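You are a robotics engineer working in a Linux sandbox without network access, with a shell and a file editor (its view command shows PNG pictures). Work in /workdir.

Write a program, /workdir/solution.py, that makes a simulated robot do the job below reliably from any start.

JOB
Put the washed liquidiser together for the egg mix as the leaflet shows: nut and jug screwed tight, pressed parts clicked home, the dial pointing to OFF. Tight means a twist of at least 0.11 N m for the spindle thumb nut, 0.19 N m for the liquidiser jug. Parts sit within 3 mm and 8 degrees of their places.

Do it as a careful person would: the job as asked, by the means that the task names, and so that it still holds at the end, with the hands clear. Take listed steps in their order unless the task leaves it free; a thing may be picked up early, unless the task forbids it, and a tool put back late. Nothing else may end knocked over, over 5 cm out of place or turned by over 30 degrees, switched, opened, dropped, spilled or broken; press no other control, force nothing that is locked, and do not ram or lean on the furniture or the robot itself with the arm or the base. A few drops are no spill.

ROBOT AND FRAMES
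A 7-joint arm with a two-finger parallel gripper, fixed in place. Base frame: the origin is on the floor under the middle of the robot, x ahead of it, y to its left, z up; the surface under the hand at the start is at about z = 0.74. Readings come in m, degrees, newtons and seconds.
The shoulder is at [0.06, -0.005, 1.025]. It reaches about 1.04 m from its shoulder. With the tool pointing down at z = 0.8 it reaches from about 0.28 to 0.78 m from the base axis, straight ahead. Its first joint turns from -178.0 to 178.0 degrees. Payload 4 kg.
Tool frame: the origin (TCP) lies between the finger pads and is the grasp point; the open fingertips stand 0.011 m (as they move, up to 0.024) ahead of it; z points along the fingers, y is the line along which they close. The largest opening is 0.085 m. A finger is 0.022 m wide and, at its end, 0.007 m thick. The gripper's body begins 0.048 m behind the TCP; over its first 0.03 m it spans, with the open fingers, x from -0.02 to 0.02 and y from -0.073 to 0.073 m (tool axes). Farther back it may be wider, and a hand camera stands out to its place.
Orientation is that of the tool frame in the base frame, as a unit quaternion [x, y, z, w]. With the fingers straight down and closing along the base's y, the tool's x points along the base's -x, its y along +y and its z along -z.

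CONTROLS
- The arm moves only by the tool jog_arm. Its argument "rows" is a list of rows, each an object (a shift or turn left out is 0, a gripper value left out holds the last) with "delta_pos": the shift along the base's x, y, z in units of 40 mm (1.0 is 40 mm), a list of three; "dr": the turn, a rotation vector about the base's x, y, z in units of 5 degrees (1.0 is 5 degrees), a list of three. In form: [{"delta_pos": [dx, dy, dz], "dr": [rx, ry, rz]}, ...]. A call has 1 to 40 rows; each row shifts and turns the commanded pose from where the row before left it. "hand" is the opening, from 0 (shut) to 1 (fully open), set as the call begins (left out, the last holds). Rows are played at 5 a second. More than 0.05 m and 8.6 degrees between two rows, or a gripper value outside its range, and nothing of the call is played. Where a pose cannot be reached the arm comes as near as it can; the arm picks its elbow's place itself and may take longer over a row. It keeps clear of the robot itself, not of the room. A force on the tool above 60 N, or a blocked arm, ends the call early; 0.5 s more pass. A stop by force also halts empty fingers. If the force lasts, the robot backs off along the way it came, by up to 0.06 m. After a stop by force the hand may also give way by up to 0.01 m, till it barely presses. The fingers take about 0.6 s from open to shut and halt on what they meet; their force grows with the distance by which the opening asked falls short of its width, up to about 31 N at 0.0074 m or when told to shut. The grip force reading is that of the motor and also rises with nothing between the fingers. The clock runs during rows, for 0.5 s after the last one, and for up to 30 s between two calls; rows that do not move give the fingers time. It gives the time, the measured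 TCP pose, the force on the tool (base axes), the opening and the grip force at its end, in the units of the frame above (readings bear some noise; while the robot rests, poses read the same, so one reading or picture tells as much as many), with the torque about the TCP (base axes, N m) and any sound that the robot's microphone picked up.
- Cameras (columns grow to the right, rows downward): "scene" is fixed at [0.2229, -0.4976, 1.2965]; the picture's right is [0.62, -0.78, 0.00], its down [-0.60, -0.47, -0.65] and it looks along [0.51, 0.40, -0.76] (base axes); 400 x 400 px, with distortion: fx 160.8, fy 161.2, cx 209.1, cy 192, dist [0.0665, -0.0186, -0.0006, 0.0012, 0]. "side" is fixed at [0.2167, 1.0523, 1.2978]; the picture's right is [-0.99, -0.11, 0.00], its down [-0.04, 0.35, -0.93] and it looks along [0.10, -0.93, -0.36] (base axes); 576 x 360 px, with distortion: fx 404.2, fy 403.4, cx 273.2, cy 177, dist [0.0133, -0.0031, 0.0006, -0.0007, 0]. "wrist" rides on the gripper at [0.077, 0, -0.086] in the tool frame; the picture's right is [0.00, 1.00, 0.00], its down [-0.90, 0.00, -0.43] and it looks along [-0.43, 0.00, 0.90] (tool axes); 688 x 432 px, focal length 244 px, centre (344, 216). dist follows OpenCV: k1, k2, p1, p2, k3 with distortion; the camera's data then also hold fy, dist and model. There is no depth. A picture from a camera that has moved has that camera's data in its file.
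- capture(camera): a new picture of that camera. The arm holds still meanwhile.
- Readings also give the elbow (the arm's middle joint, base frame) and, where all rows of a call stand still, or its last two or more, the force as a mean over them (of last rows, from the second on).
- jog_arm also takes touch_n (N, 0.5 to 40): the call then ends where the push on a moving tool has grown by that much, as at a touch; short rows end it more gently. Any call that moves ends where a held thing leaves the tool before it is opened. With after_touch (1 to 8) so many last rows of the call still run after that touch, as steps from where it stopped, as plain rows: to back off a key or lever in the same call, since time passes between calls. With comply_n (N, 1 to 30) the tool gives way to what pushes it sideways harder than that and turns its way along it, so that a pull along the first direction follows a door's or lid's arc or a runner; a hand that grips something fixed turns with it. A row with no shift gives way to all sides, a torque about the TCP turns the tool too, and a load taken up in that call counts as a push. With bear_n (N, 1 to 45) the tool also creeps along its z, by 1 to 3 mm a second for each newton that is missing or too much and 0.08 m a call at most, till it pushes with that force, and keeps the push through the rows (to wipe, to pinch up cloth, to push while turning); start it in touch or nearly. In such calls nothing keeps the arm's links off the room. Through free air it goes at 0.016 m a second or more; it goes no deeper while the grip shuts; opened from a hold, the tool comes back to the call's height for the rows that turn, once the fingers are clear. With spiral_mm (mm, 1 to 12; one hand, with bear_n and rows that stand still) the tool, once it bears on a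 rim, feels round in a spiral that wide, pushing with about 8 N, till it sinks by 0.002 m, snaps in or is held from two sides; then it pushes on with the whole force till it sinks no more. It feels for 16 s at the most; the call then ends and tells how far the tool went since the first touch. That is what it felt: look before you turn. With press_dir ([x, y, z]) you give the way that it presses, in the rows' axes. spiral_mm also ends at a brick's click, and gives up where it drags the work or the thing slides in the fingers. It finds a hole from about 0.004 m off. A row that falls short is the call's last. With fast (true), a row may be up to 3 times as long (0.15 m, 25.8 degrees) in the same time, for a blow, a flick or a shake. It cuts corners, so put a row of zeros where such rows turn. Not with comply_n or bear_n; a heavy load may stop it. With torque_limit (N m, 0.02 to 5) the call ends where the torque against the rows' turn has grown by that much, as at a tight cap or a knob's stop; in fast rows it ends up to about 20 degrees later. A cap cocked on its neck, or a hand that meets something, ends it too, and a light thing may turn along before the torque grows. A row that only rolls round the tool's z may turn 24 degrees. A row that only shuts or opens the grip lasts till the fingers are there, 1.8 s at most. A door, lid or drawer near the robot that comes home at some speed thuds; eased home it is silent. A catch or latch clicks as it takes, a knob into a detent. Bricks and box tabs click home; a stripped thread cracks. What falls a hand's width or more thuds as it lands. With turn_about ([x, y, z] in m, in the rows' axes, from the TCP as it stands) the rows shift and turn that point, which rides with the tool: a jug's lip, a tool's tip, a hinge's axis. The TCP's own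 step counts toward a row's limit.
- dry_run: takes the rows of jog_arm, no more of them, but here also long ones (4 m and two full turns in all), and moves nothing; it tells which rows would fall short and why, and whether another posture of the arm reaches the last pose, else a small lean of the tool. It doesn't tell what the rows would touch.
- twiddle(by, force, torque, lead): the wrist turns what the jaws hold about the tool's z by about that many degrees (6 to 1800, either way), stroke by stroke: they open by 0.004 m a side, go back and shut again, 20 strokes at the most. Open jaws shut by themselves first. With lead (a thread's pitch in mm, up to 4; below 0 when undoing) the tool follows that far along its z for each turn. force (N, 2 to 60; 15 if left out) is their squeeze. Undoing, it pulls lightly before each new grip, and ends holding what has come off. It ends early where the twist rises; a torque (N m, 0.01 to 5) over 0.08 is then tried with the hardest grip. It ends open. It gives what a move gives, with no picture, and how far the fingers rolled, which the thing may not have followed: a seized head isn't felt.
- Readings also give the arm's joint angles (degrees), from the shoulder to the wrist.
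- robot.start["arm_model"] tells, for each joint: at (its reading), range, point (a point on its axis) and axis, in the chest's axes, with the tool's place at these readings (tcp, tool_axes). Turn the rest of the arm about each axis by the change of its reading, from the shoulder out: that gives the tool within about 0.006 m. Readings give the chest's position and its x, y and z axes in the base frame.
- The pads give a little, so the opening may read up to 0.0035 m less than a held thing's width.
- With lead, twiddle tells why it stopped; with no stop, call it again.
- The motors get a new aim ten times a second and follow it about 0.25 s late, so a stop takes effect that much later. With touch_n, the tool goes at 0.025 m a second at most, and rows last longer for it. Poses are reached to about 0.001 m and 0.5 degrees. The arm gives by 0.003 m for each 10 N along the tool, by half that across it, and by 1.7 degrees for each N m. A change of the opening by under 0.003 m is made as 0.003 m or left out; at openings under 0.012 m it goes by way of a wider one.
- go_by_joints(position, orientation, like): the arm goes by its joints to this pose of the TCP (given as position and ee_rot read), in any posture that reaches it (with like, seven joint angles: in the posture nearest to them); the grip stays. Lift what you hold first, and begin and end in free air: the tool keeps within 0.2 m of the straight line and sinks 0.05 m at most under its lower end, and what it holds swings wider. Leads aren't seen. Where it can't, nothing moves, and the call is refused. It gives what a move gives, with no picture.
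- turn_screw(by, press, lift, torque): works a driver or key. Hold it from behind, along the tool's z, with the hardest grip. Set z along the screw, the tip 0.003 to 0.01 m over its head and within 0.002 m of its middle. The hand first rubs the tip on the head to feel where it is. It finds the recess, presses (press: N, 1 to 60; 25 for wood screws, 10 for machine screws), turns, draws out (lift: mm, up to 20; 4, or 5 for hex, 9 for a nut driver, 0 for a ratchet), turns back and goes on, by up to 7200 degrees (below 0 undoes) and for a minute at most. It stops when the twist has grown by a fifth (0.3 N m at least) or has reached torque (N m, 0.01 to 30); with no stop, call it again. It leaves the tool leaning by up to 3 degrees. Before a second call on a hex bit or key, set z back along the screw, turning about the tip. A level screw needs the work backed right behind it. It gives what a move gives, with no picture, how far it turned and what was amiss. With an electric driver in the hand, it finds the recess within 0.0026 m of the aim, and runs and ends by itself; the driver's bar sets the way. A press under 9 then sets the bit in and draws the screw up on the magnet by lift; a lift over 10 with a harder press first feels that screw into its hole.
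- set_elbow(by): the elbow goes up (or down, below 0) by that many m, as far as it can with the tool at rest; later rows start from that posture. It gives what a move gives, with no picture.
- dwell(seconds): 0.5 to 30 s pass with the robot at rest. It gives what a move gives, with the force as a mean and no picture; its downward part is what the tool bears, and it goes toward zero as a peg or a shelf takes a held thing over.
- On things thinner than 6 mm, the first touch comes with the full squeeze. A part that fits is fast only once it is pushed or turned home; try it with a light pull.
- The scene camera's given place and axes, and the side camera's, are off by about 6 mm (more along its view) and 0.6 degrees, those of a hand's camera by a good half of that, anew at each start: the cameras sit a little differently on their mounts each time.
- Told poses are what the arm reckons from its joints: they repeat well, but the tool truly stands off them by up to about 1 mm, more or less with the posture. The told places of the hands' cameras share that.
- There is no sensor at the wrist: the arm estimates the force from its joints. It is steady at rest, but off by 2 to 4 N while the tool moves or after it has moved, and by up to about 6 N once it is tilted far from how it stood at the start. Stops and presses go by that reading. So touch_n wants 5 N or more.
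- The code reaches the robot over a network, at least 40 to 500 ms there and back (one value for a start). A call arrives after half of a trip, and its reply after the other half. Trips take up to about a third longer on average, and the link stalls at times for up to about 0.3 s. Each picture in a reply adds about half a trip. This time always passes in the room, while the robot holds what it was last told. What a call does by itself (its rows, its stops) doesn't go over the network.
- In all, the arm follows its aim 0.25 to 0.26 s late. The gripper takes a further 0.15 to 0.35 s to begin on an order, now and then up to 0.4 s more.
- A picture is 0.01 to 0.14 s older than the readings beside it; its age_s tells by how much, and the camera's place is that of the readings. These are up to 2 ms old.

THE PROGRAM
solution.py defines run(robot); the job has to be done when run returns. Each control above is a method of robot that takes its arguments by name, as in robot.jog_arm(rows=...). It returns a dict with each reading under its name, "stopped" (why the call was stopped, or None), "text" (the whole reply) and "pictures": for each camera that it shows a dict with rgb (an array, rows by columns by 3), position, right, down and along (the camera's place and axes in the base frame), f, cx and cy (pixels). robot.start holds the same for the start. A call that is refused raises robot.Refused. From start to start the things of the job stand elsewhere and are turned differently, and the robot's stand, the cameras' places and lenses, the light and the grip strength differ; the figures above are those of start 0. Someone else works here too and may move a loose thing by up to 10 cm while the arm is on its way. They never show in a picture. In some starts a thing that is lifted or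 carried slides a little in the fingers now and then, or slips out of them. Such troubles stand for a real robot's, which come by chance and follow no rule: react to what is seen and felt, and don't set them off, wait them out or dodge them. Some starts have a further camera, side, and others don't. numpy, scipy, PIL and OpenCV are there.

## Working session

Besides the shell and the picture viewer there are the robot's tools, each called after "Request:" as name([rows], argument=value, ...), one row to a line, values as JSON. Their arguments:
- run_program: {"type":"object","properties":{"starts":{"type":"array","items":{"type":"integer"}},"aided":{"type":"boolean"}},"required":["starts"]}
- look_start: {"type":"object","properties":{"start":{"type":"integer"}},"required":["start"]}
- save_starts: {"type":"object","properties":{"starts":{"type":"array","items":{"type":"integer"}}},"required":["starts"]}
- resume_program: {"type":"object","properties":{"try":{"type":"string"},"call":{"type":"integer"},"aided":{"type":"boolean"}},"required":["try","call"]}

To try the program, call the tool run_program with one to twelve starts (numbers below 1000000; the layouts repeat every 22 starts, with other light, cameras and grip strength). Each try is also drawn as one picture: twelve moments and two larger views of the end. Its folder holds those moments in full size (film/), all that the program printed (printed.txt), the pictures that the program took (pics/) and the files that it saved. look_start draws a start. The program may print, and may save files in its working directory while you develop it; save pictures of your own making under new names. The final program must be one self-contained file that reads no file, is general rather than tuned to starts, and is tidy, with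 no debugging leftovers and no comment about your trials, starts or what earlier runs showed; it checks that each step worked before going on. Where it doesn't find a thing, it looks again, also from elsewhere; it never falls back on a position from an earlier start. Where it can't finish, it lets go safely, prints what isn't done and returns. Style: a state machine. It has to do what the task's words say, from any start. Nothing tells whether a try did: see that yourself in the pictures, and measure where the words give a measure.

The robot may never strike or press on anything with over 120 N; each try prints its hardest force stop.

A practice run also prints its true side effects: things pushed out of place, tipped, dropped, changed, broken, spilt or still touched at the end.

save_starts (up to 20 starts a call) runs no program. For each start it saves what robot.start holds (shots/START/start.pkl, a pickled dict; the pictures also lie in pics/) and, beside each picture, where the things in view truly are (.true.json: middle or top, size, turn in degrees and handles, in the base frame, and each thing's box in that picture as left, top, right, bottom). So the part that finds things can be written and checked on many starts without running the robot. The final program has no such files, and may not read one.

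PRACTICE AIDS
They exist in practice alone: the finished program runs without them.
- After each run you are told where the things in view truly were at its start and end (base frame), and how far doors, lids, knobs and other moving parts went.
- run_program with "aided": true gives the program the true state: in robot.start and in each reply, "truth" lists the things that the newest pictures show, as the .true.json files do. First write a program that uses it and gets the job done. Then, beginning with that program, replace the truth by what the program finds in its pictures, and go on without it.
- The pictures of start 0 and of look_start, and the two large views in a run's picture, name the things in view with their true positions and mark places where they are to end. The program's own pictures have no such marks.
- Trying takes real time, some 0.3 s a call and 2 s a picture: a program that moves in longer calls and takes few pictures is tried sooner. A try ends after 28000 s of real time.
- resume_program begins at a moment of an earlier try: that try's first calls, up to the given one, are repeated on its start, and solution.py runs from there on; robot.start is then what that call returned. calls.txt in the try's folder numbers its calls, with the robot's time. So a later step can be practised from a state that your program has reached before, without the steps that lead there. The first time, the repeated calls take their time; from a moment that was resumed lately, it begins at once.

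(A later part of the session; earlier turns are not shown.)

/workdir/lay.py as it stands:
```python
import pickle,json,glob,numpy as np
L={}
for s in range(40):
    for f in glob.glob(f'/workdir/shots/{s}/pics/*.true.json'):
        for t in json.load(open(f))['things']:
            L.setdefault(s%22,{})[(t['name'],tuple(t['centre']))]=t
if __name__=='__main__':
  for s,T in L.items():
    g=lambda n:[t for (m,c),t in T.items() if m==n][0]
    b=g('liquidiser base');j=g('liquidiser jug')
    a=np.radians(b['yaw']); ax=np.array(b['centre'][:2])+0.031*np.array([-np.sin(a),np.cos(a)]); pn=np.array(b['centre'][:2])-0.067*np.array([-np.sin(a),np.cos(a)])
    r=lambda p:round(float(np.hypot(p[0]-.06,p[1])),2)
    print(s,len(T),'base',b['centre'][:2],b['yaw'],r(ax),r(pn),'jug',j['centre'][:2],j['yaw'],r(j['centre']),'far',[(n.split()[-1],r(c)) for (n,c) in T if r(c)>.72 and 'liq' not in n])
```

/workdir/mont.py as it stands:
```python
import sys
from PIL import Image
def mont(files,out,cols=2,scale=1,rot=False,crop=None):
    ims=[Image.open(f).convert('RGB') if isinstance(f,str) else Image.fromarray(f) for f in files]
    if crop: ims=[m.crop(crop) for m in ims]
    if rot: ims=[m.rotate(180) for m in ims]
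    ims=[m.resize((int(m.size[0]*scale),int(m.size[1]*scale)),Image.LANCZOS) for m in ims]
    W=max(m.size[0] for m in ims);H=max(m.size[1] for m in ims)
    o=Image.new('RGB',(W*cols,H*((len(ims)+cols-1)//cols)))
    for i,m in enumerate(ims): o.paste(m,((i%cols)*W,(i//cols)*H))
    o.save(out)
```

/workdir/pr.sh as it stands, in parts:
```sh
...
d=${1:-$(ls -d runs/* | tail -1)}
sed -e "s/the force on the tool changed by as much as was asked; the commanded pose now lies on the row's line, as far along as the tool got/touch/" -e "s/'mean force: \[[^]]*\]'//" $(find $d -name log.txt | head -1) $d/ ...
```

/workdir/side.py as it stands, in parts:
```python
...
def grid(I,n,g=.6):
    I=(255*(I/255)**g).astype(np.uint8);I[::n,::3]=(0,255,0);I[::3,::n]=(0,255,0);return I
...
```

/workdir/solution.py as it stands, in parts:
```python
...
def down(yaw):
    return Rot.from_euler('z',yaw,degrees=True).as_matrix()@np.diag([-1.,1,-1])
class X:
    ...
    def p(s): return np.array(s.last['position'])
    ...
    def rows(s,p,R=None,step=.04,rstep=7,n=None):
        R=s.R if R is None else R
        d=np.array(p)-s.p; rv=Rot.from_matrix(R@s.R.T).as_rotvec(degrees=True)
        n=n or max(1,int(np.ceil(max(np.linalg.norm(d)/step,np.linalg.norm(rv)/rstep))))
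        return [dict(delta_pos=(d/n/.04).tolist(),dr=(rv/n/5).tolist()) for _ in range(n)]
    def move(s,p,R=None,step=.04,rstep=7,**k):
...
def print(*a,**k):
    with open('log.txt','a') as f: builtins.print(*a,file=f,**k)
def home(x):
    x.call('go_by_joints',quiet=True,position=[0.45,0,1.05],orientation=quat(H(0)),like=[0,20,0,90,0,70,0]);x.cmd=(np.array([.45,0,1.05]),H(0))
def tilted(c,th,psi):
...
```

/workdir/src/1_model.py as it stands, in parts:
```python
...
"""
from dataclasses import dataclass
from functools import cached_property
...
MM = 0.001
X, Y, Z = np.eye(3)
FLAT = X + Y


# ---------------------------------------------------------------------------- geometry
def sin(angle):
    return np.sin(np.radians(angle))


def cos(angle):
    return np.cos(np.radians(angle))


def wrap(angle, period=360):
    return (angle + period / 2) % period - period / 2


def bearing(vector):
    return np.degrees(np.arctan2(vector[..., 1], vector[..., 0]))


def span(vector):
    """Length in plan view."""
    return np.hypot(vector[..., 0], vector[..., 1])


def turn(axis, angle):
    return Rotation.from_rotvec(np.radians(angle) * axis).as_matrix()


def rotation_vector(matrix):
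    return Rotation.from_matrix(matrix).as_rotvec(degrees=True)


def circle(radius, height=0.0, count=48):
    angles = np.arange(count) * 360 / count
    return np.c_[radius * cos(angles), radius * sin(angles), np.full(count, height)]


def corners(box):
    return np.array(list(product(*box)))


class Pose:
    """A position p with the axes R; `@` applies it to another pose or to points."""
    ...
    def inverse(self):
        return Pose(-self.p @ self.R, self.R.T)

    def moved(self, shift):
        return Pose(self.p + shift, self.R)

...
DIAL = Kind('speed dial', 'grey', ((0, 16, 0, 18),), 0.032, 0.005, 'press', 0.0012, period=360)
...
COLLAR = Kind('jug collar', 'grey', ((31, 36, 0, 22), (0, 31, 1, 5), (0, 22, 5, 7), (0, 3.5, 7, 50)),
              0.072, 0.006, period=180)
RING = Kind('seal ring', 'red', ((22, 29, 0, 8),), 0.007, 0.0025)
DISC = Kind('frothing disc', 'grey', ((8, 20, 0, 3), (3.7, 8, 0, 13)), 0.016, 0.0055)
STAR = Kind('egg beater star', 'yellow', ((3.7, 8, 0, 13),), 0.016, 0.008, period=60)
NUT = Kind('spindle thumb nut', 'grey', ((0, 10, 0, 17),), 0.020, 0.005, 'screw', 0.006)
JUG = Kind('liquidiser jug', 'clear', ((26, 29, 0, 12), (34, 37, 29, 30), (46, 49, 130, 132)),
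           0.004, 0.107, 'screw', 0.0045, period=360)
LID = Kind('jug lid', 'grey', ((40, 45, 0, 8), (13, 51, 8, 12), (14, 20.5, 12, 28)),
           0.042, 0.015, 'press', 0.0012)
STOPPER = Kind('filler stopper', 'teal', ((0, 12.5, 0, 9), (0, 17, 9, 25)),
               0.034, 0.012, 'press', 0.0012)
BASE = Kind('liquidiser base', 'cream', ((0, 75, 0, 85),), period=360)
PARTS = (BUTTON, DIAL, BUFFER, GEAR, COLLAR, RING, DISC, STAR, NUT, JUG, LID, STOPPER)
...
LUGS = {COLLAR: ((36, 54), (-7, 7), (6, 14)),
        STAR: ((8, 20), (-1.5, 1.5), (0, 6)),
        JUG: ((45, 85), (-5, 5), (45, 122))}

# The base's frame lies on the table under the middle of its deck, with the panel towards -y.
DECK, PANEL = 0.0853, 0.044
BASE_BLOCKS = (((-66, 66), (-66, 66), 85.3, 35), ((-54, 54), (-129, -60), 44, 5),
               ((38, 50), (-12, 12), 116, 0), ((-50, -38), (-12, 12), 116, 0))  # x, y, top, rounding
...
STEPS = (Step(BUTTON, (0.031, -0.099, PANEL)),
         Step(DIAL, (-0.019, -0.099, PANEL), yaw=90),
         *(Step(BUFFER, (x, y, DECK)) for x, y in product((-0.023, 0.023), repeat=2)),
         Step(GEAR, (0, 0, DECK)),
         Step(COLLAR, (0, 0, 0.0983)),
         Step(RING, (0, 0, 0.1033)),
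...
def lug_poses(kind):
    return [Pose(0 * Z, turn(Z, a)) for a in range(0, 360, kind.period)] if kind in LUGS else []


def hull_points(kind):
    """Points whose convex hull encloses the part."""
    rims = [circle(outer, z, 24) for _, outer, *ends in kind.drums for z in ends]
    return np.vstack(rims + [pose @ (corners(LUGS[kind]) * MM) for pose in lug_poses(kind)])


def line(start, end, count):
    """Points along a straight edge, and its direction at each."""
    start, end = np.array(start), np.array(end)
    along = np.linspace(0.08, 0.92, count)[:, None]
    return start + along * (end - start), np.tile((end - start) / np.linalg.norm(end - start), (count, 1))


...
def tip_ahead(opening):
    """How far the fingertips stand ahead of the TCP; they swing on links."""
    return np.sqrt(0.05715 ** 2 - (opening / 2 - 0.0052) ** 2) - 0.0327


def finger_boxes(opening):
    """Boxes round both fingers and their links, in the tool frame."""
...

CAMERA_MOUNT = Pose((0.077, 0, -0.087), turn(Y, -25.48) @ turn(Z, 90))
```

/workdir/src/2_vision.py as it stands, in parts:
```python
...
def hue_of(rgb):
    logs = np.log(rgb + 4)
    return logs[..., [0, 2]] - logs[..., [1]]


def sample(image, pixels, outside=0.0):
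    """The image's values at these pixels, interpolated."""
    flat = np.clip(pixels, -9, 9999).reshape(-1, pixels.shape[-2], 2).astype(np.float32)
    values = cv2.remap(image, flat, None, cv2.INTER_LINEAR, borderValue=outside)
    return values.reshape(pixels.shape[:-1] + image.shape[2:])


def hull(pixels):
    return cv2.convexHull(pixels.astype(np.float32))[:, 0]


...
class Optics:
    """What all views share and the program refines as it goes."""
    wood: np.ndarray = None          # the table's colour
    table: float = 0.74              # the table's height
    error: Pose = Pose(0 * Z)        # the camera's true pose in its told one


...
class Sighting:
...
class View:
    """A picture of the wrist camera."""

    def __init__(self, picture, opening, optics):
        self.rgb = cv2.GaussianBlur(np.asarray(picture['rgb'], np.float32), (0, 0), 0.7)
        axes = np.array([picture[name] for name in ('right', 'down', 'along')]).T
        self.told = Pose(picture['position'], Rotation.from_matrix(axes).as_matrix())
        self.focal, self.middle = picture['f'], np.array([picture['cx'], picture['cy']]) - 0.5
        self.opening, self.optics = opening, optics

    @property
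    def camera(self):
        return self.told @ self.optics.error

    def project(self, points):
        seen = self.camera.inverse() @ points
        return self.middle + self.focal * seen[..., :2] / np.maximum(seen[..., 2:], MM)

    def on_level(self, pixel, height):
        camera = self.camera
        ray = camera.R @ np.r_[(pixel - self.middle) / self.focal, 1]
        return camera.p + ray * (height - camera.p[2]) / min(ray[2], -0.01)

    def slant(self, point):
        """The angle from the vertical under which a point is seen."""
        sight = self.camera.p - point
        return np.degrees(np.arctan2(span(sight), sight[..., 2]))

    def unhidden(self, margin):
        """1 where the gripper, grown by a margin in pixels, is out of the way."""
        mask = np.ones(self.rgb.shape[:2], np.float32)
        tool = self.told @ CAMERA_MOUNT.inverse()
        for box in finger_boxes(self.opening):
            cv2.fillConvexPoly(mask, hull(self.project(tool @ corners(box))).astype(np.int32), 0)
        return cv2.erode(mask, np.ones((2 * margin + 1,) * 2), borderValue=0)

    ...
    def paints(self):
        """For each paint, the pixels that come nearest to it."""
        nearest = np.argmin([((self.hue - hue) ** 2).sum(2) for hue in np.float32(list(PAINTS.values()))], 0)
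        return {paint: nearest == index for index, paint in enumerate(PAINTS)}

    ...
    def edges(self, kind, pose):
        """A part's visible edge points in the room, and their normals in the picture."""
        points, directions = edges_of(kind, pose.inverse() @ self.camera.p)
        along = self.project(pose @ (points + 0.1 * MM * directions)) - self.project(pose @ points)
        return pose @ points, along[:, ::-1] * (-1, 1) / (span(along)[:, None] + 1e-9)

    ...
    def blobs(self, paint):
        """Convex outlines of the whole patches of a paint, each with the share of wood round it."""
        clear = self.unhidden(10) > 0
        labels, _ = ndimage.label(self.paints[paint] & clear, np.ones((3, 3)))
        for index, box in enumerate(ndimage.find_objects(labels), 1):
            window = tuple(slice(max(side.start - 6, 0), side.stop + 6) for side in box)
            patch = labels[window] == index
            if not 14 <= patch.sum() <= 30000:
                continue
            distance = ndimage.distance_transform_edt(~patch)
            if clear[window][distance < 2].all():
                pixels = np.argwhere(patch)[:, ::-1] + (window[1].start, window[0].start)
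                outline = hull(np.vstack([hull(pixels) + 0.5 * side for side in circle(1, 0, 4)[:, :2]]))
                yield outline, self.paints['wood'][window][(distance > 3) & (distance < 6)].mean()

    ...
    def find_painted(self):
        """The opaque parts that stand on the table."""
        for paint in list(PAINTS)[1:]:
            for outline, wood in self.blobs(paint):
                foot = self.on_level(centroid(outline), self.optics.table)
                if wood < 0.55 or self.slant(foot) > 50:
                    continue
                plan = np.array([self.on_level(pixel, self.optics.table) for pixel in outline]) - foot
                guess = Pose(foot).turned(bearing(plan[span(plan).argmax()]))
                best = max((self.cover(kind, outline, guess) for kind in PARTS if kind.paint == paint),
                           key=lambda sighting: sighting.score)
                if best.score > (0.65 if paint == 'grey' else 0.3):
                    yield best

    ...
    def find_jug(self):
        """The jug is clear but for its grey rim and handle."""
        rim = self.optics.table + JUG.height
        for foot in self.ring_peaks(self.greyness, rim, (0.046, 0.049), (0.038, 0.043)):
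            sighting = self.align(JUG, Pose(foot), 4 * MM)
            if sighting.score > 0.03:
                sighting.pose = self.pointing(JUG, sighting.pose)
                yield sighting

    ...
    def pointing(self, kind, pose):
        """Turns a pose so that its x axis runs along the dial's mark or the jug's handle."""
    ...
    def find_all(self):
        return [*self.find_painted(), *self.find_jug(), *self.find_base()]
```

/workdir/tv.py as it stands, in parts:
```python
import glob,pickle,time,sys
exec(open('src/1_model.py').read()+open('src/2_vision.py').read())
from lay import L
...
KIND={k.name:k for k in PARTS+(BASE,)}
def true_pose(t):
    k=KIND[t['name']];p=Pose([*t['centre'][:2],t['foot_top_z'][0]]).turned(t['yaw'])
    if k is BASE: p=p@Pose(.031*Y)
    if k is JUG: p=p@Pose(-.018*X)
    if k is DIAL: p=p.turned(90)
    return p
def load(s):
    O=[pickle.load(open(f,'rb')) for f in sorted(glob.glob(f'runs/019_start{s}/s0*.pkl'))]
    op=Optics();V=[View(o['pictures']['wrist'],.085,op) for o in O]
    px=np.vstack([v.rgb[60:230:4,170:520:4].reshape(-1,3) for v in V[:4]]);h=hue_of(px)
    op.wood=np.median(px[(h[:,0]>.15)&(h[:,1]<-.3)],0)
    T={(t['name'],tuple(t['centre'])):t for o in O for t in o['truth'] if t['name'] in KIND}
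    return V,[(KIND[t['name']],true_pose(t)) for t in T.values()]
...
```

View /workdir/v/a.png

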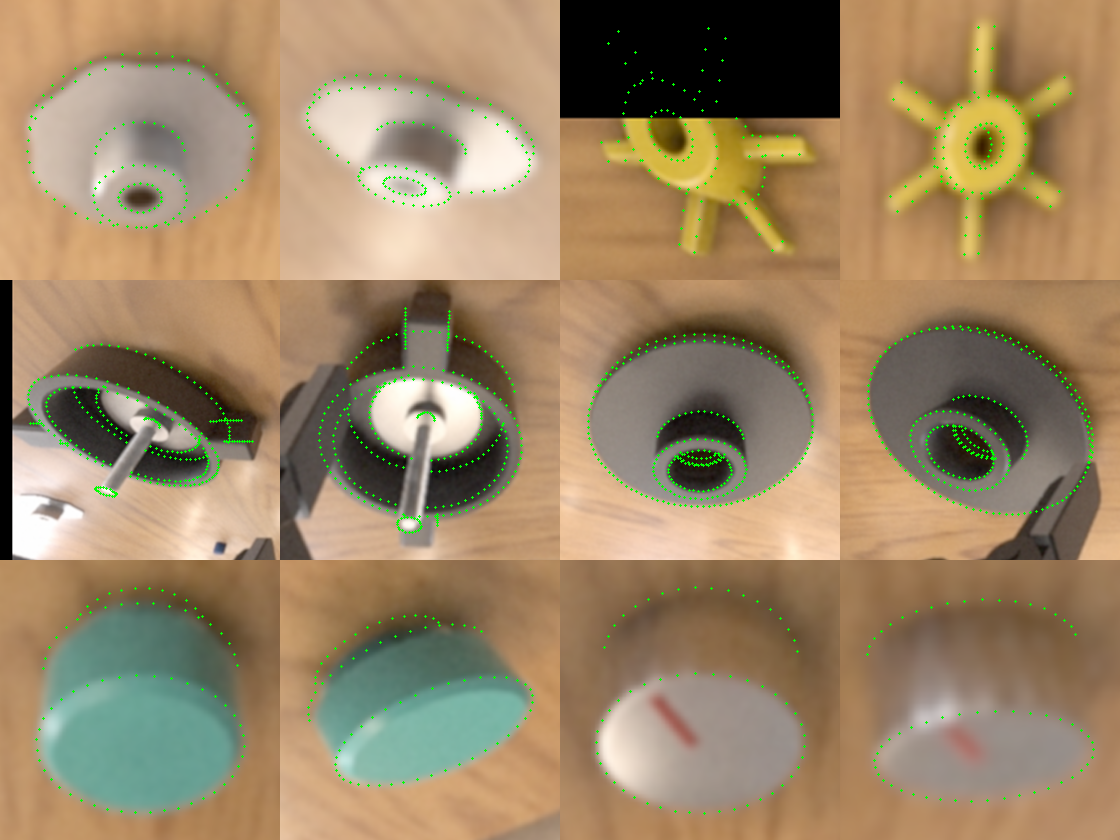

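```bash
cd /workdir && python - <<'EOF'
s=open('src/1_model.py').read()
s=s.replace("((0, 12.5, 0, 9), (0, 17, 9, 25))","((0, 12.5, 0, 12), (0, 17, 12, 25))")
s=s.replace("""

CAMERA_MOUNT = Pose((0.077, 0, -0.087), turn(Y, -25.48) @ turn(Z, 90))
""",'''

def hand_points(opening):
    """Points on the fingers, the palm, the wrist, the camera and its line of sight."""
    boxes = finger_boxes(opening) + [((-0.038, 0.038), (-0.07, 0.07), (-0.15, -0.078)),
                                     ((-0.047, 0.047), (-0.047, 0.047), (-0.31, -0.15)),
                                     ((0.05, 0.103), (-0.035, 0.035), (-0.13, -0.07))]
    points = [corners([np.linspace(*x, 5), np.linspace(*y, 3), z]) for x, y, z in boxes]
    return np.vstack(points + [line((0.025, 0, -0.005), (0.077, 0, -0.086), 6)[0]])


def facing(heading, tilt=0.0, lean=0.0):
    """Tool axes with x along a heading: fingers down, tilted ahead and leaning sideways."""
    return turn(Z, heading) @ turn(X, lean) @ turn(Y, -tilt) @ np.diag([1.0, -1.0, -1.0])


@dataclass
class Grip:
    """A way to hold a part: the tool's pose in the part's frame, and the openings it takes."""
    tool: Pose
    approach: float
    closed: float
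    release: float


def grip_on(kind, heading, tilt=0.0, side=0):
    """Across the part, from inside for the soft ring, or (side = 1 or -1) on its wall."""
    anchor = (kind.grip_height + 0.004 * abs(sin(tilt))) * Z
    width, lean = kind.width, 0
    if side:
        anchor = anchor + side * WALL_RADIUS[kind] * turn(Z, heading)[:, 1]
        lean = -side * JUG_TAPER if kind is JUG else 0
        openings = (0.026, 0, 0.026)
    elif kind is RING:
        width, openings = 0.030, (0.012, 0.030, 0.019)
    else:
        openings = (min(width + 0.015, 0.085), 0, width + 0.007)
    R = facing(heading, tilt, lean)
    fingertip = np.array([-0.007 * np.clip(tilt / 25, -1, 1), 0, tip_ahead(width)])
    return Grip(Pose(anchor - R @ fingertip, R), *openings)


def block(pose, x, y, top, rounding=0.0):
    """An upright obstacle with rounded corners: middle, half sizes, rounding and top."""
    return pose @ Pose((np.mean(x), np.mean(y), top)), np.array([np.ptp(x), np.ptp(y)]) / 2, rounding


def lug_blocks(kind, pose):
    if kind not in (COLLAR, JUG):
        return []
    x, y, (_, top) = np.array(LUGS[kind]) * MM
    return [block(pose @ lug, x, y, top) for lug in lug_poses(kind)]


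def blocks_of(kind, pose):
    if kind is BASE:
        return [block(pose, *(np.multiply(size, MM) for size in sizes)) for sizes in BASE_BLOCKS]
    return [block(pose, (-r, r), (-r, r), top, r) for _, r, _, top in kind.drums] + lug_blocks(kind, pose)


def clearance(points, blocks):
    """Each point's distance from the nearest block; below zero inside one."""
    gaps = np.full(points.shape[:-1], 1.0)
    for top, half, rounding in blocks:
        local = top.inverse() @ points
        beyond = np.abs(local[..., :2]) - half + rounding
        aside = span(np.maximum(beyond, 0)) + np.minimum(beyond.max(-1), 0) - rounding
        gaps = np.minimum(gaps, np.maximum(aside, local[..., 2]))
    return gaps

''')
s=s.replace("# The base's frame lies","WALL_RADIUS = {RING: 0.0255, JUG: 0.0453}  # at the fingertips\nJUG_TAPER = 5\n\n# The base's frame lies")
open('src/1_model.py','w').write(s)
s=open('src/2_vision.py').read()
s=s.replace("self.told @ CAMERA_MOUNT.inverse()\n        for box","self.tool\n        for box").replace("        tool = self.tool\n","").replace("self.project(tool @ corners(box))","self.project(self.tool @ corners(box))")
s=s.replace("""    wood: np.ndarray = None          # the table's colour
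    table: float = 0.74              # the table's height
    error: Pose = Pose(0 * Z)        # the camera's true pose in its told one
""","""    mount: Pose                # the camera's told pose on the tool
    error: Pose = Pose(0 * Z)  # its true pose in the told one
    wood: np.ndarray = None    # the table's colour
""").replace("self.optics.table","TABLE")
s=s.replace("""    def project(self""","""    @property
    def tool(self):
        return self.told @ self.optics.mount.inverse()

    def project(self""",1)
s=s.replace("""                yield outline, self.paints['wood'][window][(distance > 3) & (distance < 6)].mean()""",
"""                if paint != 'grey' or patch.sum() > 0.55 * cv2.contourArea(outline):
                    yield outline, self.paints['wood'][window][(distance > 3) & (distance < 6)].mean()""")
s=s.replace("""            if sighting.score > 0.03:
                sighting.pose""","""            if sighting.score > 0.12:
                sighting.pose""").replace("if sighting.score > 0.03:","if sighting.score > 0.2:")
s+='''
def wood_colour(views):
    """The middle colour of all that is brown in the middle of these views."""
    colours = np.vstack([view.rgb[::4, ::4][view.unhidden(60)[::4, ::4] > 0] for view in views])
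    hues = hue_of(colours)
    return np.median(colours[hues[:, 0] - hues[:, 1] > 0.6], axis=0)


def calibrate(views, base, optics):
    """Fits the camera's mounting error and the base's pose to the base's edges in many views.
    Gives that pose and the misfit that is left, in pixels."""
    matches = []
    offsets = np.arange(-3, 3.1, 0.25)[:, None, None]
    for view in views:
        sighting = view.align(BASE, base, 14 * MM, 3)
        if sighting.score > 0.2:
            points, normals = view.edges(BASE, sighting.pose)
            pixels = view.project(points) + offsets * normals
            contrast = np.maximum(view.contrast(BASE, pixels, normals), 0)
            sharp = (contrast.max(0) > 0.25) & (contrast[[0, -1]].max(0) < 0.7 * contrast.max(0))
            weights = contrast[:, sharp, None] ** 3
            matches.append((view, sighting.pose.inverse() @ points[sharp], normals[sharp],
                            (pixels[:, sharp] * weights).sum(0) / weights.sum(0)))
    if len(matches) < 3:
        return base, np.inf

    def apply(values):
        optics.error = Pose(values[:3] * MM, Rotation.from_rotvec(values[3:6], degrees=True).as_matrix())
        return base.moved((values[6] * X + values[7] * Y) * MM).turned(values[8])

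    def misfit(values):
        pose = apply(values)
        return np.concatenate([((view.project(pose @ points) - pixels) * normals).sum(1)
                               for view, points, normals, pixels in matches])

    fit = least_squares(misfit, np.zeros(9), loss='soft_l1', f_scale=0.3)
    return apply(fit.x), np.median(np.abs(fit.fun))

'''
open('src/2_vision.py','w').write(s)
s=open('src/1_model.py').read()
s=s.replace("FLAT = X + Y\n","FLAT = X + Y\nTABLE = 0.74\n")
open('src/1_model.py','w').write(s)
s=open('tv.py').read()
s=s.replace("op=Optics();","op=Optics(MOUNT);").replace("def true_pose","MOUNT=Pose((0.077, 0, -0.087), turn(Y, -25.48) @ turn(Z, 90))\ndef true_pose")
s=s.replace("op.wood=np.median(px[(h[:,0]>.15)&(h[:,1]<-.3)],0)","op.wood=wood_colour(V)")
open('tv.py','w').write(s)
EOF
cat > src/3_arm.py <<'EOF'

# ---------------------------------------------------------------------------- the arm

class Slipped(Exception):
    """The part has left the fingers."""


class Blocked(Exception):
    """A move did not get where it should."""


class Arm:
    """Moves the tool to absolute poses, and keeps track of the pose it was last told."""
    UPPER_ARM, FOREARM, HAND = 0.4208, 0.3143, 0.3095
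    REACH = (0.27, 0.724)  # from the shoulder to the wrist
    SWING_RADIUS = 0.6

    def __init__(self, robot):
        self.robot, self.reading = robot, robot.start
        first, second = robot.start['arm_model']['point'][:2]
        self.shoulder = np.add(robot.start['chest position'], (first[0], first[1], second[2]))
        self.aim = self.pose
        self.clicked = False

    @property
    def pose(self):
        return Pose(self.reading['position'], Rotation.from_quat(self.reading['ee_rot']).as_matrix())

    @property
    def opening(self):
        return self.reading['width']

    def azimuth(self, point):
        return bearing(point - self.shoulder)

    def distance(self, point):
        return span(point - self.shoulder)

    def place(self, azimuth, distance, height):
        return self.shoulder * FLAT + (distance * cos(azimuth), distance * sin(azimuth), height)

    def wrist(self, pose):
        return pose @ (-self.HAND * Z)

    def roll(self, pose):
        """Nearly the angle of the last joint."""
        return wrap(bearing(pose.R[:, 1]) + 90 - self.azimuth(self.wrist(pose)))

    def reaches(self, pose):
        return (self.REACH[0] < np.linalg.norm(self.wrist(pose) - self.shoulder) < self.REACH[1]
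                and abs(self.roll(pose)) < 152)

    def posture(self, pose):
        """Rough joint angles for a pose, with the elbow straight up."""
        wrist = self.wrist(pose) - self.shoulder
        bend = np.degrees(np.arccos(np.clip((wrist @ wrist - self.UPPER_ARM ** 2 - self.FOREARM ** 2)
                                            / (2 * self.UPPER_ARM * self.FOREARM), -1, 1)))
        upper = np.degrees(np.arctan2(span(wrist), wrist[2])
                           - np.arctan2(self.FOREARM * sin(bend), self.UPPER_ARM + self.FOREARM * cos(bend)))
        fingers = pose.R[:, 2] @ turn(Z, bearing(wrist))
        pitch = np.degrees(np.arctan2(fingers[0], fingers[2])) % 360
        return [float(angle) for angle in (bearing(wrist), upper, 0, bend, 0, pitch - upper - bend, self.roll(pose))]

    def forearm_points(self, pose):
        """Points on the underside of the forearm."""
        azimuth, upper = self.posture(pose)[:2]
        elbow = self.shoulder + turn(Z, azimuth) @ (sin(upper), 0, cos(upper)) * self.UPPER_ARM
        middle = line(self.wrist(pose), elbow, 8)[0] - 0.05 * Z
        return np.vstack([middle + side * turn(Z, azimuth)[:, 1] for side in (-0.04, 0, 0.04)])

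    def call(self, control, **arguments):
        """Runs a control, and gives the reason why it stopped early, if it did."""
        self.reading = getattr(self.robot, control)(**arguments)
        text, stopped = self.reading['text'], self.reading['stopped'] or ''
        self.clicked |= 'snap' in text or 'click' in text
        if 'commanded pose is now the measured' in text or 'out of reach' in text:
            self.aim = self.pose
        if 'left the tool' in text:
            raise Slipped
        return stopped

    def move(self, *poses, stride=0.04, **options):
        """Goes through the poses in straight lines. Gives True if a guard in the options ended it."""
        origin, rows = self.aim, []
        for pose in poses:
            shift, spin = pose.p - self.aim.p, rotation_vector(pose.R @ self.aim.R.T)
            count = int(max(np.linalg.norm(shift) / stride, np.linalg.norm(spin) / 7)) + 1
            rows += [{'delta_pos': (shift / count / 0.04).tolist(), 'dr': (spin / count / 5).tolist()}] * count
            self.aim = pose
        for first in range(0, len(rows), 40):
            stopped = self.call('jog_arm', rows=rows[first:first + 40], **options)
            if stopped:
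                way = poses[-1].p - origin.p
                if "row's line" in self.reading['text']:
                    self.aim = origin.moved(way * ((self.pose.p - origin.p) @ way) / (way @ way))
                else:
                    self.aim = self.pose
                if 'asked' in stopped:
                    return True
                raise Blocked(stopped)
            if 'out of reach' in self.reading['text'] and np.linalg.norm(self.pose.p - poses[-1].p) > 0.02:
                raise Blocked('a pose is out of reach')
        return False

    def lift(self, height, **options):
        return self.move(self.aim.moved(height * Z), **options)

    def touch_down(self, depth, force=5):
        """Lowers the tool by up to depth. Gives True if it touched something."""
        return self.lift(-depth, stride=0.004, touch_n=force)

    def relax(self):
        """Takes the push off the tool."""
        self.lift(self.pose.p[2] - self.aim.p[2], stride=0.008)

    def set_hand(self, opening):
        self.call('jog_arm', rows=[{}, {}], hand=min(opening / 0.085, 1.0))

    def swing(self, pose):
        stopped = self.call('go_by_joints', position=pose.p.tolist(), like=self.posture(pose),
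                            orientation=Rotation.from_matrix(pose.R).as_quat().tolist())
        self.aim = self.pose if stopped else pose
        if stopped:
            raise Blocked(stopped)

    def within_reach(self, pose):
        """The pose with the fingers tilted away from the robot as far as it takes to reach it."""
        axis = -turn(Z, self.azimuth(pose.p))[:, 1]
        for tilt in range(0, 60, 2):
            if np.linalg.norm(self.wrist(pose.turned(tilt, axis)) - self.shoulder) < self.REACH[1]:
                return pose.turned(tilt, axis)
        return pose

    def raised(self, pose, level):
        return self.within_reach(pose.moved(max(level - pose.p[2], 0) * Z))

    def travel(self, goal, level):
        """Rises to a level, draws in, swings round by the joints, reaches out and comes down."""
        radius = min(self.distance(self.aim.p), self.distance(goal.p), self.SWING_RADIUS)

        def way_up(pose):
            high = self.raised(pose, level)
            drawn_in = self.place(self.azimuth(pose.p), max(radius, 0.4), high.p[2])
            return [pose, high, high, self.within_reach(Pose(drawn_in, facing(bearing(pose.R[:, 1]) + 90)))]

        self.move(*way_up(self.aim)[1:])
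        way_down = way_up(goal)[::-1]
        self.swing(way_down[0])
        self.move(*way_down[1:])

EOF
cat > src/4_job.py <<'EOF'

# ---------------------------------------------------------------------------- the table

class Table:
    """What has been seen on the table, and where it is bare."""
    CELL = 0.01

    def __init__(self):
        self.sightings = []
        ticks = np.arange(-1.2, 1.2, self.CELL)
        self.grid = np.stack(np.meshgrid(ticks, ticks, [TABLE]), -1)[:, :, 0]
        self.bare = np.zeros(self.grid.shape[:2], bool)
        self.outline = None

    def note(self, view, close=False):
        """Takes in a view and gives its sightings. A close look overrules what was known."""
        wood = (view.paints['wood'] * view.unhidden(10)).astype(np.float32)
        self.bare |= (sample(wood, view.project(self.grid)) > 0.99) & (view.slant(self.grid) < 60)
        fresh = view.find_all()
        if close:
            self.sightings = [old for old in self.sightings if old.kind is JUG or sample(
                wood, view.project(old.pose @ circle(0.8 * old.kind.radius, 0.005))).mean() < 0.9]
        for new in fresh:
            near = [old for old in self.sightings if span(old.pose.p - new.pose.p) < 0.02]
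            score = new.score * cos(view.slant(new.pose.p)) + sum(old.score for old in near if old.kind is new.kind)
            overruled = close and view.slant(new.pose.p) < 25
            self.sightings = [old for old in self.sightings
                              if not (old in near and (overruled or old.kind is new.kind))
                              and not old.kind is new.kind is JUG]
            self.sightings.append(Sighting(new.kind, new.pose, score))
        return fresh

    def forget(self, place):
        self.sightings = [old for old in self.sightings if span(old.pose.p - place) > 0.015]

    def likeliest(self, kind):
        return sorted((s for s in self.sightings if s.kind is kind), key=lambda s: -s.score)[:kind.count]

    def mark_out(self):
        """The ground that the parts span is table, also where they hide it."""
        parts = [sighting for kind in (BASE, *PARTS) for sighting in self.likeliest(kind)]
        self.outline = hull(np.array([part.pose.p[:2] for part in parts]))
        self.bare |= clearance(self.grid, [b for part in parts for b in blocks_of(part.kind, part.pose)]) < 0.02

    def blocks(self):
        return [b for s in self.sightings if s.kind is not BASE for b in blocks_of(s.kind, s.pose)]

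    def headroom(self, points):
        """How far points stay over unknown things such as the leaflet, taken as steep hills."""
        hills = np.minimum(2 * self.CELL * ndimage.distance_transform_edt(~self.bare), 0.28)
        heights = sample(hills.astype(np.float32), (points - self.grid[0, 0])[..., :2] / self.CELL)
        return np.where(heights > 0.01, points[..., 2] - TABLE - heights, 1.0)

    def room(self, blocks):
        """Places among the parts, and the free radius round each."""
        inside = np.zeros(self.bare.shape, np.uint8)
        cv2.fillConvexPoly(inside, ((self.outline - self.grid[0, 0, :2]) / self.CELL).astype(np.int32), 1)
        places = self.grid[inside > 0]
        to_unknown = self.CELL * ndimage.distance_transform_edt(self.bare)[inside > 0]
        to_outline = self.CELL * ndimage.distance_transform_edt(inside)[inside > 0]
        return places, np.minimum.reduce([clearance(places, blocks), to_unknown, to_outline + 0.05])


# ---------------------------------------------------------------------------- the job

class Job:
    """The state machine. Each state is a method that gives the next state, or None at the end."""
    ATTEMPTS = 10          # grips for one step
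    SEARCHES = 3           # sweeps of the table for one step
    HOVER = 0.006          # between a held part and the top of what it goes onto
    NUT_TORQUE, NUT_PITCH = 0.2, 1.0
    JUG_TORQUE, JUG_PITCH = 0.3, 0.004

    def __init__(self, robot):
        self.robot, self.arm, self.table = robot, Arm(robot), Table()
        self.optics, self.mounts = Optics(None), []
        self.base, self.calibrated = None, False
        self.fitted = {}       # the steps that are done, with each part's pose on the base
        self.step = None       # the step whose part is being handled
        self.early = False     # that part is only being brought nearer
        self.brought = set()
        self.part = None       # its pose on the table
        self.grip = None
        self.hold = None       # its pose in the tool frame, while it is held
        self.counts = Counter()
        self.trouble = None

    def run(self):
        state = self.begin
        while state:
            try:
                state = state()
            except Slipped:
                state = self.lost
            except (Blocked, self.robot.Refused) as error:
                state = self.retry('moves', 6, self.back_off, f'the arm could not move ({error})')

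    def retry(self, what, limit, state, trouble):
        """Gives a state, unless this step has needed it too often."""
        self.counts[self.step, what] += 1
        if self.counts[self.step, what] <= limit:
            return state
        if self.trouble:
            return self.report
        self.trouble = trouble
        return self.back_off

    # ---- looking

    @property
    def kind(self):
        return self.step.kind

    @property
    def level(self):
        """The TCP's height for going from place to place."""
        tallest = max([0.155] + [pose.p[2] + step.kind.height for step, pose in self.fitted.items()])
        return TABLE + tallest + 0.045 + (self.kind.grip_height if self.hold else 0)

    def look(self):
        view = View(self.robot.capture(camera='wrist')['pictures']['wrist'], self.arm.opening, self.optics)
        if not self.calibrated:
            self.mounts.append(self.arm.pose.inverse() @ view.told)
            self.optics.mount = Pose(np.mean([mount.p for mount in self.mounts], axis=0),
                                     Rotation.from_matrix([mount.R for mount in self.mounts]).mean().as_matrix())
        return view

    def look_down_on(self, place, roll=0):
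        """Takes a view from over a place."""
        azimuth, distance = self.arm.azimuth(place), np.clip(self.arm.distance(place), 0.38, 0.8)
        R = facing(azimuth + roll, 0 if roll else np.interp(distance, (0.45, 0.7), (0, 25)))
        spot = self.arm.place(azimuth, distance, self.level) - R @ self.optics.mount.p * FLAT
        self.arm.travel(self.arm.within_reach(Pose(spot, R)), self.level)
        return self.look()

    def refit_base(self, view):
        """Follows the base, which is loose. Gives False if the view doesn't show it in its place."""
        sighting = view.align(BASE, self.base, 4 * MM, 2)
        if sighting.score > 0.08:
            self.base = sighting.pose
        return sighting.score > 0.08

    def seat(self, step):
        """The seat in the room. The parts on the spindle follow the collar's small play."""
        place = np.array(step.seat)
        for done, pose in self.fitted.items():
            if done.kind in (COLLAR, RING, JUG, LID):
                place[:2] = pose.p[:2]
        return self.base @ Pose(place).turned(step.yaw)

    # ---- planning

    def base_blocks(self, steps):
        return blocks_of(BASE, self.base) + [b for step in steps for b in blocks_of(
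            step.kind, self.base @ self.fitted.get(step, Pose(step.seat)))]

    def cost(self, tools, opening, blocks, wanted, headroom=0.035):
        """For each tool pose: low if it is roomy and easy on the wrist, infinite if out of reach."""
        hand = hand_points(opening)
        points = np.array([np.vstack([tool @ hand, self.arm.forearm_points(tool)]) for tool in tools])
        gaps = clearance(points, blocks).min(1)
        cramped = np.maximum(1 - gaps / wanted, 0)
        overhung = np.clip(-self.table.headroom(points).min(1) / 0.03, 0, 3)
        rolls = np.array([self.arm.roll(tool) for tool in tools]) / 150
        reached = [self.arm.reaches(tool) and self.arm.reaches(tool.moved(headroom * Z)) for tool in tools]
        return np.where(reached, 4 * cramped + 10 * (gaps < 0.5 * MM) + overhung + rolls ** 2, np.inf)

    def seat_cost(self, step, tools, grip):
        neighbours = [other for other in STEPS if other is not step and other.seat[2] <= DECK]
        cost = self.cost(tools, grip.release, self.base_blocks(neighbours), 0.005,
                         self.entry(step) + self.HOVER + 0.002)
        if step.kind is NUT:  # the wrist needs room to turn it clockwise
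            cost += [abs(self.arm.roll(tool) - 70) / 50 for tool in tools]
        return cost

    @staticmethod
    def entry(step):
        """How far over its seat a part comes clear of the pin, spindle or rim that takes it."""
        if step.kind in (RING, DISC, STAR, NUT):
            return SPINDLE_TOP - step.seat[2]
        return {COLLAR: 0.018, JUG: 0.042}.get(step.kind, 0.012)

    def ways_to_seat(self, step, grip):
        """The tool poses that put a part on its seat with this grip."""
        return [self.seat(step).turned(angle) @ grip.tool for angle in range(0, 360, step.kind.period or 5)]

    def plan(self, step, part, steps_done):
        """Chooses a grip. Gives it, and whether it also serves for fitting the part."""
        kind = step.kind
        blocks = self.table.blocks() + self.base_blocks(steps_done) + lug_blocks(kind, part)

        def ranked(tilts, sides):
            choices = list(product(range(0, 360, 10), tilts, sides))
            grips = [grip_on(kind, *choice) for choice in choices]
            costs = self.cost([part @ grip.tool for grip in grips], grips[0].approach, blocks, 0.012)
            costs += [abs(tilt) / 15 for _, tilt, _ in choices]
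            return [(costs[index], grips[index]) for index in np.argsort(costs) if np.isfinite(costs[index])]

        tilts = {LID: (0, 5, 10, 15), STOPPER: (0, 5, 10, 15)}.get(kind, (0,))
        direct = [(cost + self.seat_cost(step, self.ways_to_seat(step, grip), grip).min(), grip)
                  for tilt in tilts
                  for cost, grip in ranked([tilt], (1, -1) if kind is JUG else (0,))[:72 if kind.period else 1]]
        nearer = ranked(range(0, 55, 5), (1, -1) if kind in WALL_RADIUS else (0,))[:1]
        choices = [(cost, grip, True) for cost, grip in direct] + [(cost + 8, grip, False) for cost, grip in nearer]
        cost, grip, fits = min(choices, key=lambda choice: choice[0], default=(np.inf, None, False))
        return (grip, fits) if np.isfinite(cost) else (None, False)

    # ---- states: getting to know the table

    def begin(self):
        self.arm.set_hand(0.085)
        self.arm.lift(max(TABLE + 0.33 - self.arm.aim.p[2], 0))
        return self.survey

    def survey(self):
        """Sweeps the table in two arcs, which lie differently each time."""
        offset = 13 * (self.counts['surveys'] % 3) - 13 * 3 * (self.counts['surveys'] % 3 == 2)
        self.counts['surveys'] += 1
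        self.arm.move(self.arm.raised(self.arm.aim, max(self.level, TABLE + 0.3)))
        views = []
        for azimuths, distance, tilt in (((-80, -50, -20, 10, 40), 0.40, 20), ((40, 10, -20, -50, -80), 0.62, 33)):
            for azimuth in np.add(azimuths, offset):
                self.arm.swing(Pose(self.arm.place(azimuth, distance, TABLE + 0.36), facing(azimuth, tilt)))
                views.append(self.look())
        if not self.calibrated:
            self.optics.wood = wood_colour(views)
        for view in views:
            self.table.note(view)
        return self.locate if self.base else self.find_base

    def find_base(self):
        """Looks at the base from several sides, which also calibrates the camera."""
        for sighting in self.table.likeliest(BASE):
            self.table.sightings.remove(sighting)
            views = [self.look_down_on(sighting.pose.p)]
            for sighting in views[0].find_base():
                middle = sighting.pose @ (-0.02 * Y)
                for roll, rise in ((-130, 0), (-50, 0.07), (40, 0), (130, 0.01)):
                    pose = Pose(middle * FLAT + (self.level + rise) * Z, facing(self.arm.azimuth(middle) + roll))
                    self.arm.swing(self.arm.within_reach(pose))
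                    views.append(self.look())
                base, misfit = calibrate(views, sighting.pose, self.optics)
                if misfit < 0.5:
                    self.base, self.calibrated = base, True
                    if self.table.outline is None:
                        self.table.sightings.append(sighting)
                        self.table.mark_out()
                    self.table.sightings = [s for s in self.table.sightings if s.kind is not BASE]
                    return self.choose
                self.optics.error = Pose(0 * Z)
        return self.retry('searches', self.SEARCHES, self.survey, 'the liquidiser base was not found')

    def choose(self):
        """Takes up the next step. Before the jug goes on, it brings in what the jug would bar."""
        waiting = [step for step in STEPS if step not in self.fitted]
        if not waiting:
            return self.back_off
        self.step, self.early = waiting[0], False
        if self.kind is JUG:
            for step in waiting[1:]:
                if step not in self.brought:
                    self.step, self.early = step, True
        return self.locate

    # ---- states: taking a part

    def locate(self):
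        """Looks straight down on where the part was last seen."""
        self.arm.set_hand(0.085) if self.arm.aim.p[2] >= self.level - MM else self.rise_and_open()
        for sighting in self.table.likeliest(self.kind)[:1]:
            view = self.look_down_on(sighting.pose.p)
            self.table.sightings.remove(sighting)
            for found in self.table.note(view, close=True):
                if found.kind is self.kind and span(found.pose.p - sighting.pose.p) < 0.02:
                    found = self.measure(view, found.pose, 4 * MM)
                    if found.score > 0.05:
                        self.part = found.pose
                        return self.approach
                    self.table.forget(found.pose.p)
            return self.retry('looks', 25, self.locate, f'the {self.kind.name} was not found')
        return self.retry('searches', self.SEARCHES, self.survey, f'the {self.kind.name} was not found')

    def rise_and_open(self):
        self.arm.move(self.arm.raised(self.arm.aim, self.level))
        self.arm.set_hand(0.085)

    def measure(self, view, pose, reach, axes=np.eye(3)):
        """The part's exact pose, from a rough one."""
        sighting = view.align(self.kind, pose, reach, {STAR: 30, COLLAR: 10}.get(self.kind, 0), axes)
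        if self.kind in (DIAL, JUG):
            sighting.pose = view.pointing(self.kind, sighting.pose)
        return sighting

    def approach(self):
        """Chooses a grip and lowers the open fingers round the part."""
        self.table.forget(self.part.p)
        done = STEPS[:STEPS.index(self.step)]
        self.grip, self.fits = self.plan(self.step, self.part, done)
        if self.early and not self.fits:
            self.grip, _ = self.plan(self.step, self.part, self.fitted)
        self.table.sightings.append(Sighting(self.kind, self.part, 99))
        if self.early and self.fits:
            self.brought.add(self.step)
            return self.choose
        if not self.grip:
            return self.retry('plans', 1, self.locate, f'the {self.kind.name} is out of reach')
        height = min(self.kind.height - self.kind.grip_height, 0.025) + 0.015
        self.arm.set_hand(self.grip.approach)
        self.arm.travel((self.part @ self.grip.tool).moved(height * Z), self.level)
        touched = self.arm.touch_down(height, force=7)
        return self.retry('grips', self.ATTEMPTS, self.locate if touched else self.take,
                          f'the {self.kind.name} could not be fitted')

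    def take(self):
        """Makes sure that the part is still between the fingers, and grips it."""
        view = self.look()
        found = view.align(self.kind, self.part, 6 * MM)
        if found.score < 0.04 or span(found.pose.p - self.part.p) > 3 * MM:
            return self.locate
        self.arm.set_hand(self.grip.closed)
        if abs(self.arm.opening - (self.grip.closed or self.kind.width)) > (0.0035 if self.kind is not RING else 0.007):
            self.arm.set_hand(self.grip.approach)
            return self.locate
        self.hold = view.tool.inverse() @ found.pose
        self.hold.p[1] = self.grip.tool.inverse().p[1]
        self.table.forget(self.part.p)
        self.arm.lift(0.03, stride=0.015)
        return self.line_up if self.fits else self.put_down

    def put_down(self):
        """Sets the held part on a free place within easy reach, to take it afresh."""
        places, room = self.table.room(self.table.blocks() + self.base_blocks(self.fitted))
        wanted = self.kind.radius + (0.07 if self.kind is JUG else 0.05)
        merit = (np.minimum(room, wanted) - 0.05 * span(places - self.arm.aim.p)
                 - np.maximum(np.abs(self.arm.distance(places) - 0.5) - 0.08, 0))
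        spot = Pose(places[merit.argmax()])
        tools = [spot.turned(angle) @ self.grip.tool for angle in range(0, 360, 10)]
        blocks = self.table.blocks() + self.base_blocks(self.fitted)
        costs = self.cost(tools, self.grip.approach, blocks, 0.02)
        costs += [100 * max(0.03 - clearance(tool @ self.hold @ hull_points(self.kind), blocks).min(), 0) for tool in tools]
        self.arm.travel(tools[costs.argmin()].moved(0.025 * Z), self.level)
        self.arm.touch_down(0.032)
        self.table.sightings.append(Sighting(self.kind, spot, 99))
        self.let_go(self.grip.approach)
        return self.back_off if self.trouble else self.locate

    def let_go(self, opening):
        self.hold = None
        self.arm.set_hand(opening)
        self.arm.move(self.arm.within_reach(self.arm.aim @ Pose(-0.045 * Z)), stride=0.015)

    def lost(self):
        """The part has slipped out: it will lie near the place under the hand."""
        self.hold = None
        self.table.sightings.append(Sighting(self.kind, Pose(self.arm.pose.p * FLAT + TABLE * Z), 0.1))
        return self.back_off

    # ---- states: fitting a part

    def line_up(self):
        """Holds the part just over its seat, and measures both in one view."""
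        tools = self.ways_to_seat(self.step, self.grip)
        goal = tools[self.seat_cost(self.step, tools, self.grip).argmin()]
        self.arm.travel(goal.moved((self.entry(self.step) + self.HOVER) * Z), self.level)
        view = self.look()
        if not self.refit_base(view) and self.kind not in (JUG, LID, STOPPER):
            return self.put_down
        expected = view.tool @ self.hold
        held = view.align(self.kind, expected, (7 * MM, 2 * MM), axes=turn(Z, bearing(view.tool.R[:, 1]) + 90))
        if held.score < 0.04 or span(held.pose.p - expected.p) > 2 * MM:
            return self.put_down
        seat = self.seat(self.step)
        spin = wrap(seat.yaw - view.pointing(DIAL, held.pose).yaw) if self.kind is DIAL else 0
        if abs(spin) > 12:
            return self.put_down
        self.arm.move(self.arm.aim.moved((seat.p - held.pose.p) * FLAT).turned(spin))
        self.seated = self.arm.aim.p[2] + seat.p[2] - held.pose.p[2]
        return self.insert

    def insert(self):
        """Lowers the part till it touches. If it stands too high it has missed; then it feels round."""
        above = self.arm.aim
        self.arm.clicked = False
        for offset in [0 * Z, *circle(1.5 * MM, 0, 4)[[0, 2, 1, 3]]]:
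            self.arm.move(above.moved(above.R @ offset * FLAT))
            touched = self.arm.touch_down(above.p[2] - self.seated + 0.005)
            if touched and self.arm.pose.p[2] < self.seated + self.kind.travel + 0.003:
                return {'press': self.press, 'rest': self.release,
                        'screw': self.screw_nut if self.kind is NUT else self.screw_jug}[self.kind.fastening]
            self.arm.lift(above.p[2] - self.arm.aim.p[2], stride=0.01)
            if not touched:
                break
        return self.put_down

    def press(self):
        """Pushes harder and harder, by aiming below the seat, till the part clicks."""
        for depth in (0.011, 0.004, 0.004):
            if not self.arm.clicked:
                self.arm.lift(-depth, stride=0.0015)
        self.arm.relax()
        if self.arm.clicked:
            return self.release
        self.arm.lift(0.02, stride=0.005)
        return self.put_down

    def screw_nut(self):
        """Runs the nut down, two turns at a time, till the twist rises."""
        start, turned = self.arm.aim, 0
        while turned < 3600:
            stopped = self.arm.call('twiddle', by=720, lead=self.NUT_PITCH, torque=self.NUT_TORQUE)
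            self.arm.aim = self.arm.pose
            turned += max(self.arm.reading['fingers rolled'], 100)
            if 'torque asked' in stopped and turned > 1800:
                return self.release
            self.arm.move(start.moved(-min(turned / 360 * self.NUT_PITCH * MM, NUT.travel) * Z))
        self.hold = None
        return self.retry('screwing', 0, None, 'the nut did not come tight')

    def jug_stroke(self, tool, limit=180):
        """The poses in reach that turn the jug clockwise from a tool pose, 4 degrees apart."""
        axis = self.seat(self.step)
        poses = []
        for angle in np.arange(4, limit + 1, 4):
            pose = (axis.turned(-angle) @ axis.inverse() @ tool).moved(-angle / 360 * self.JUG_PITCH * Z)
            if not self.arm.reaches(pose.moved(0.01 * Z)) or self.arm.roll(pose) < -135:
                break
            poses.append(pose)
        return poses

    def turn_jug(self, limit, torque):
        """Gives how far the jug turned, and whether the torque ended that."""
        before = self.arm.pose
        stopped = self.arm.move(*self.jug_stroke(self.arm.aim, limit), torque_limit=torque)
        return (bearing(before.R[:, 1]) - bearing(self.arm.pose.R[:, 1]) + 90) % 360 - 90, stopped

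    def screw_jug(self):
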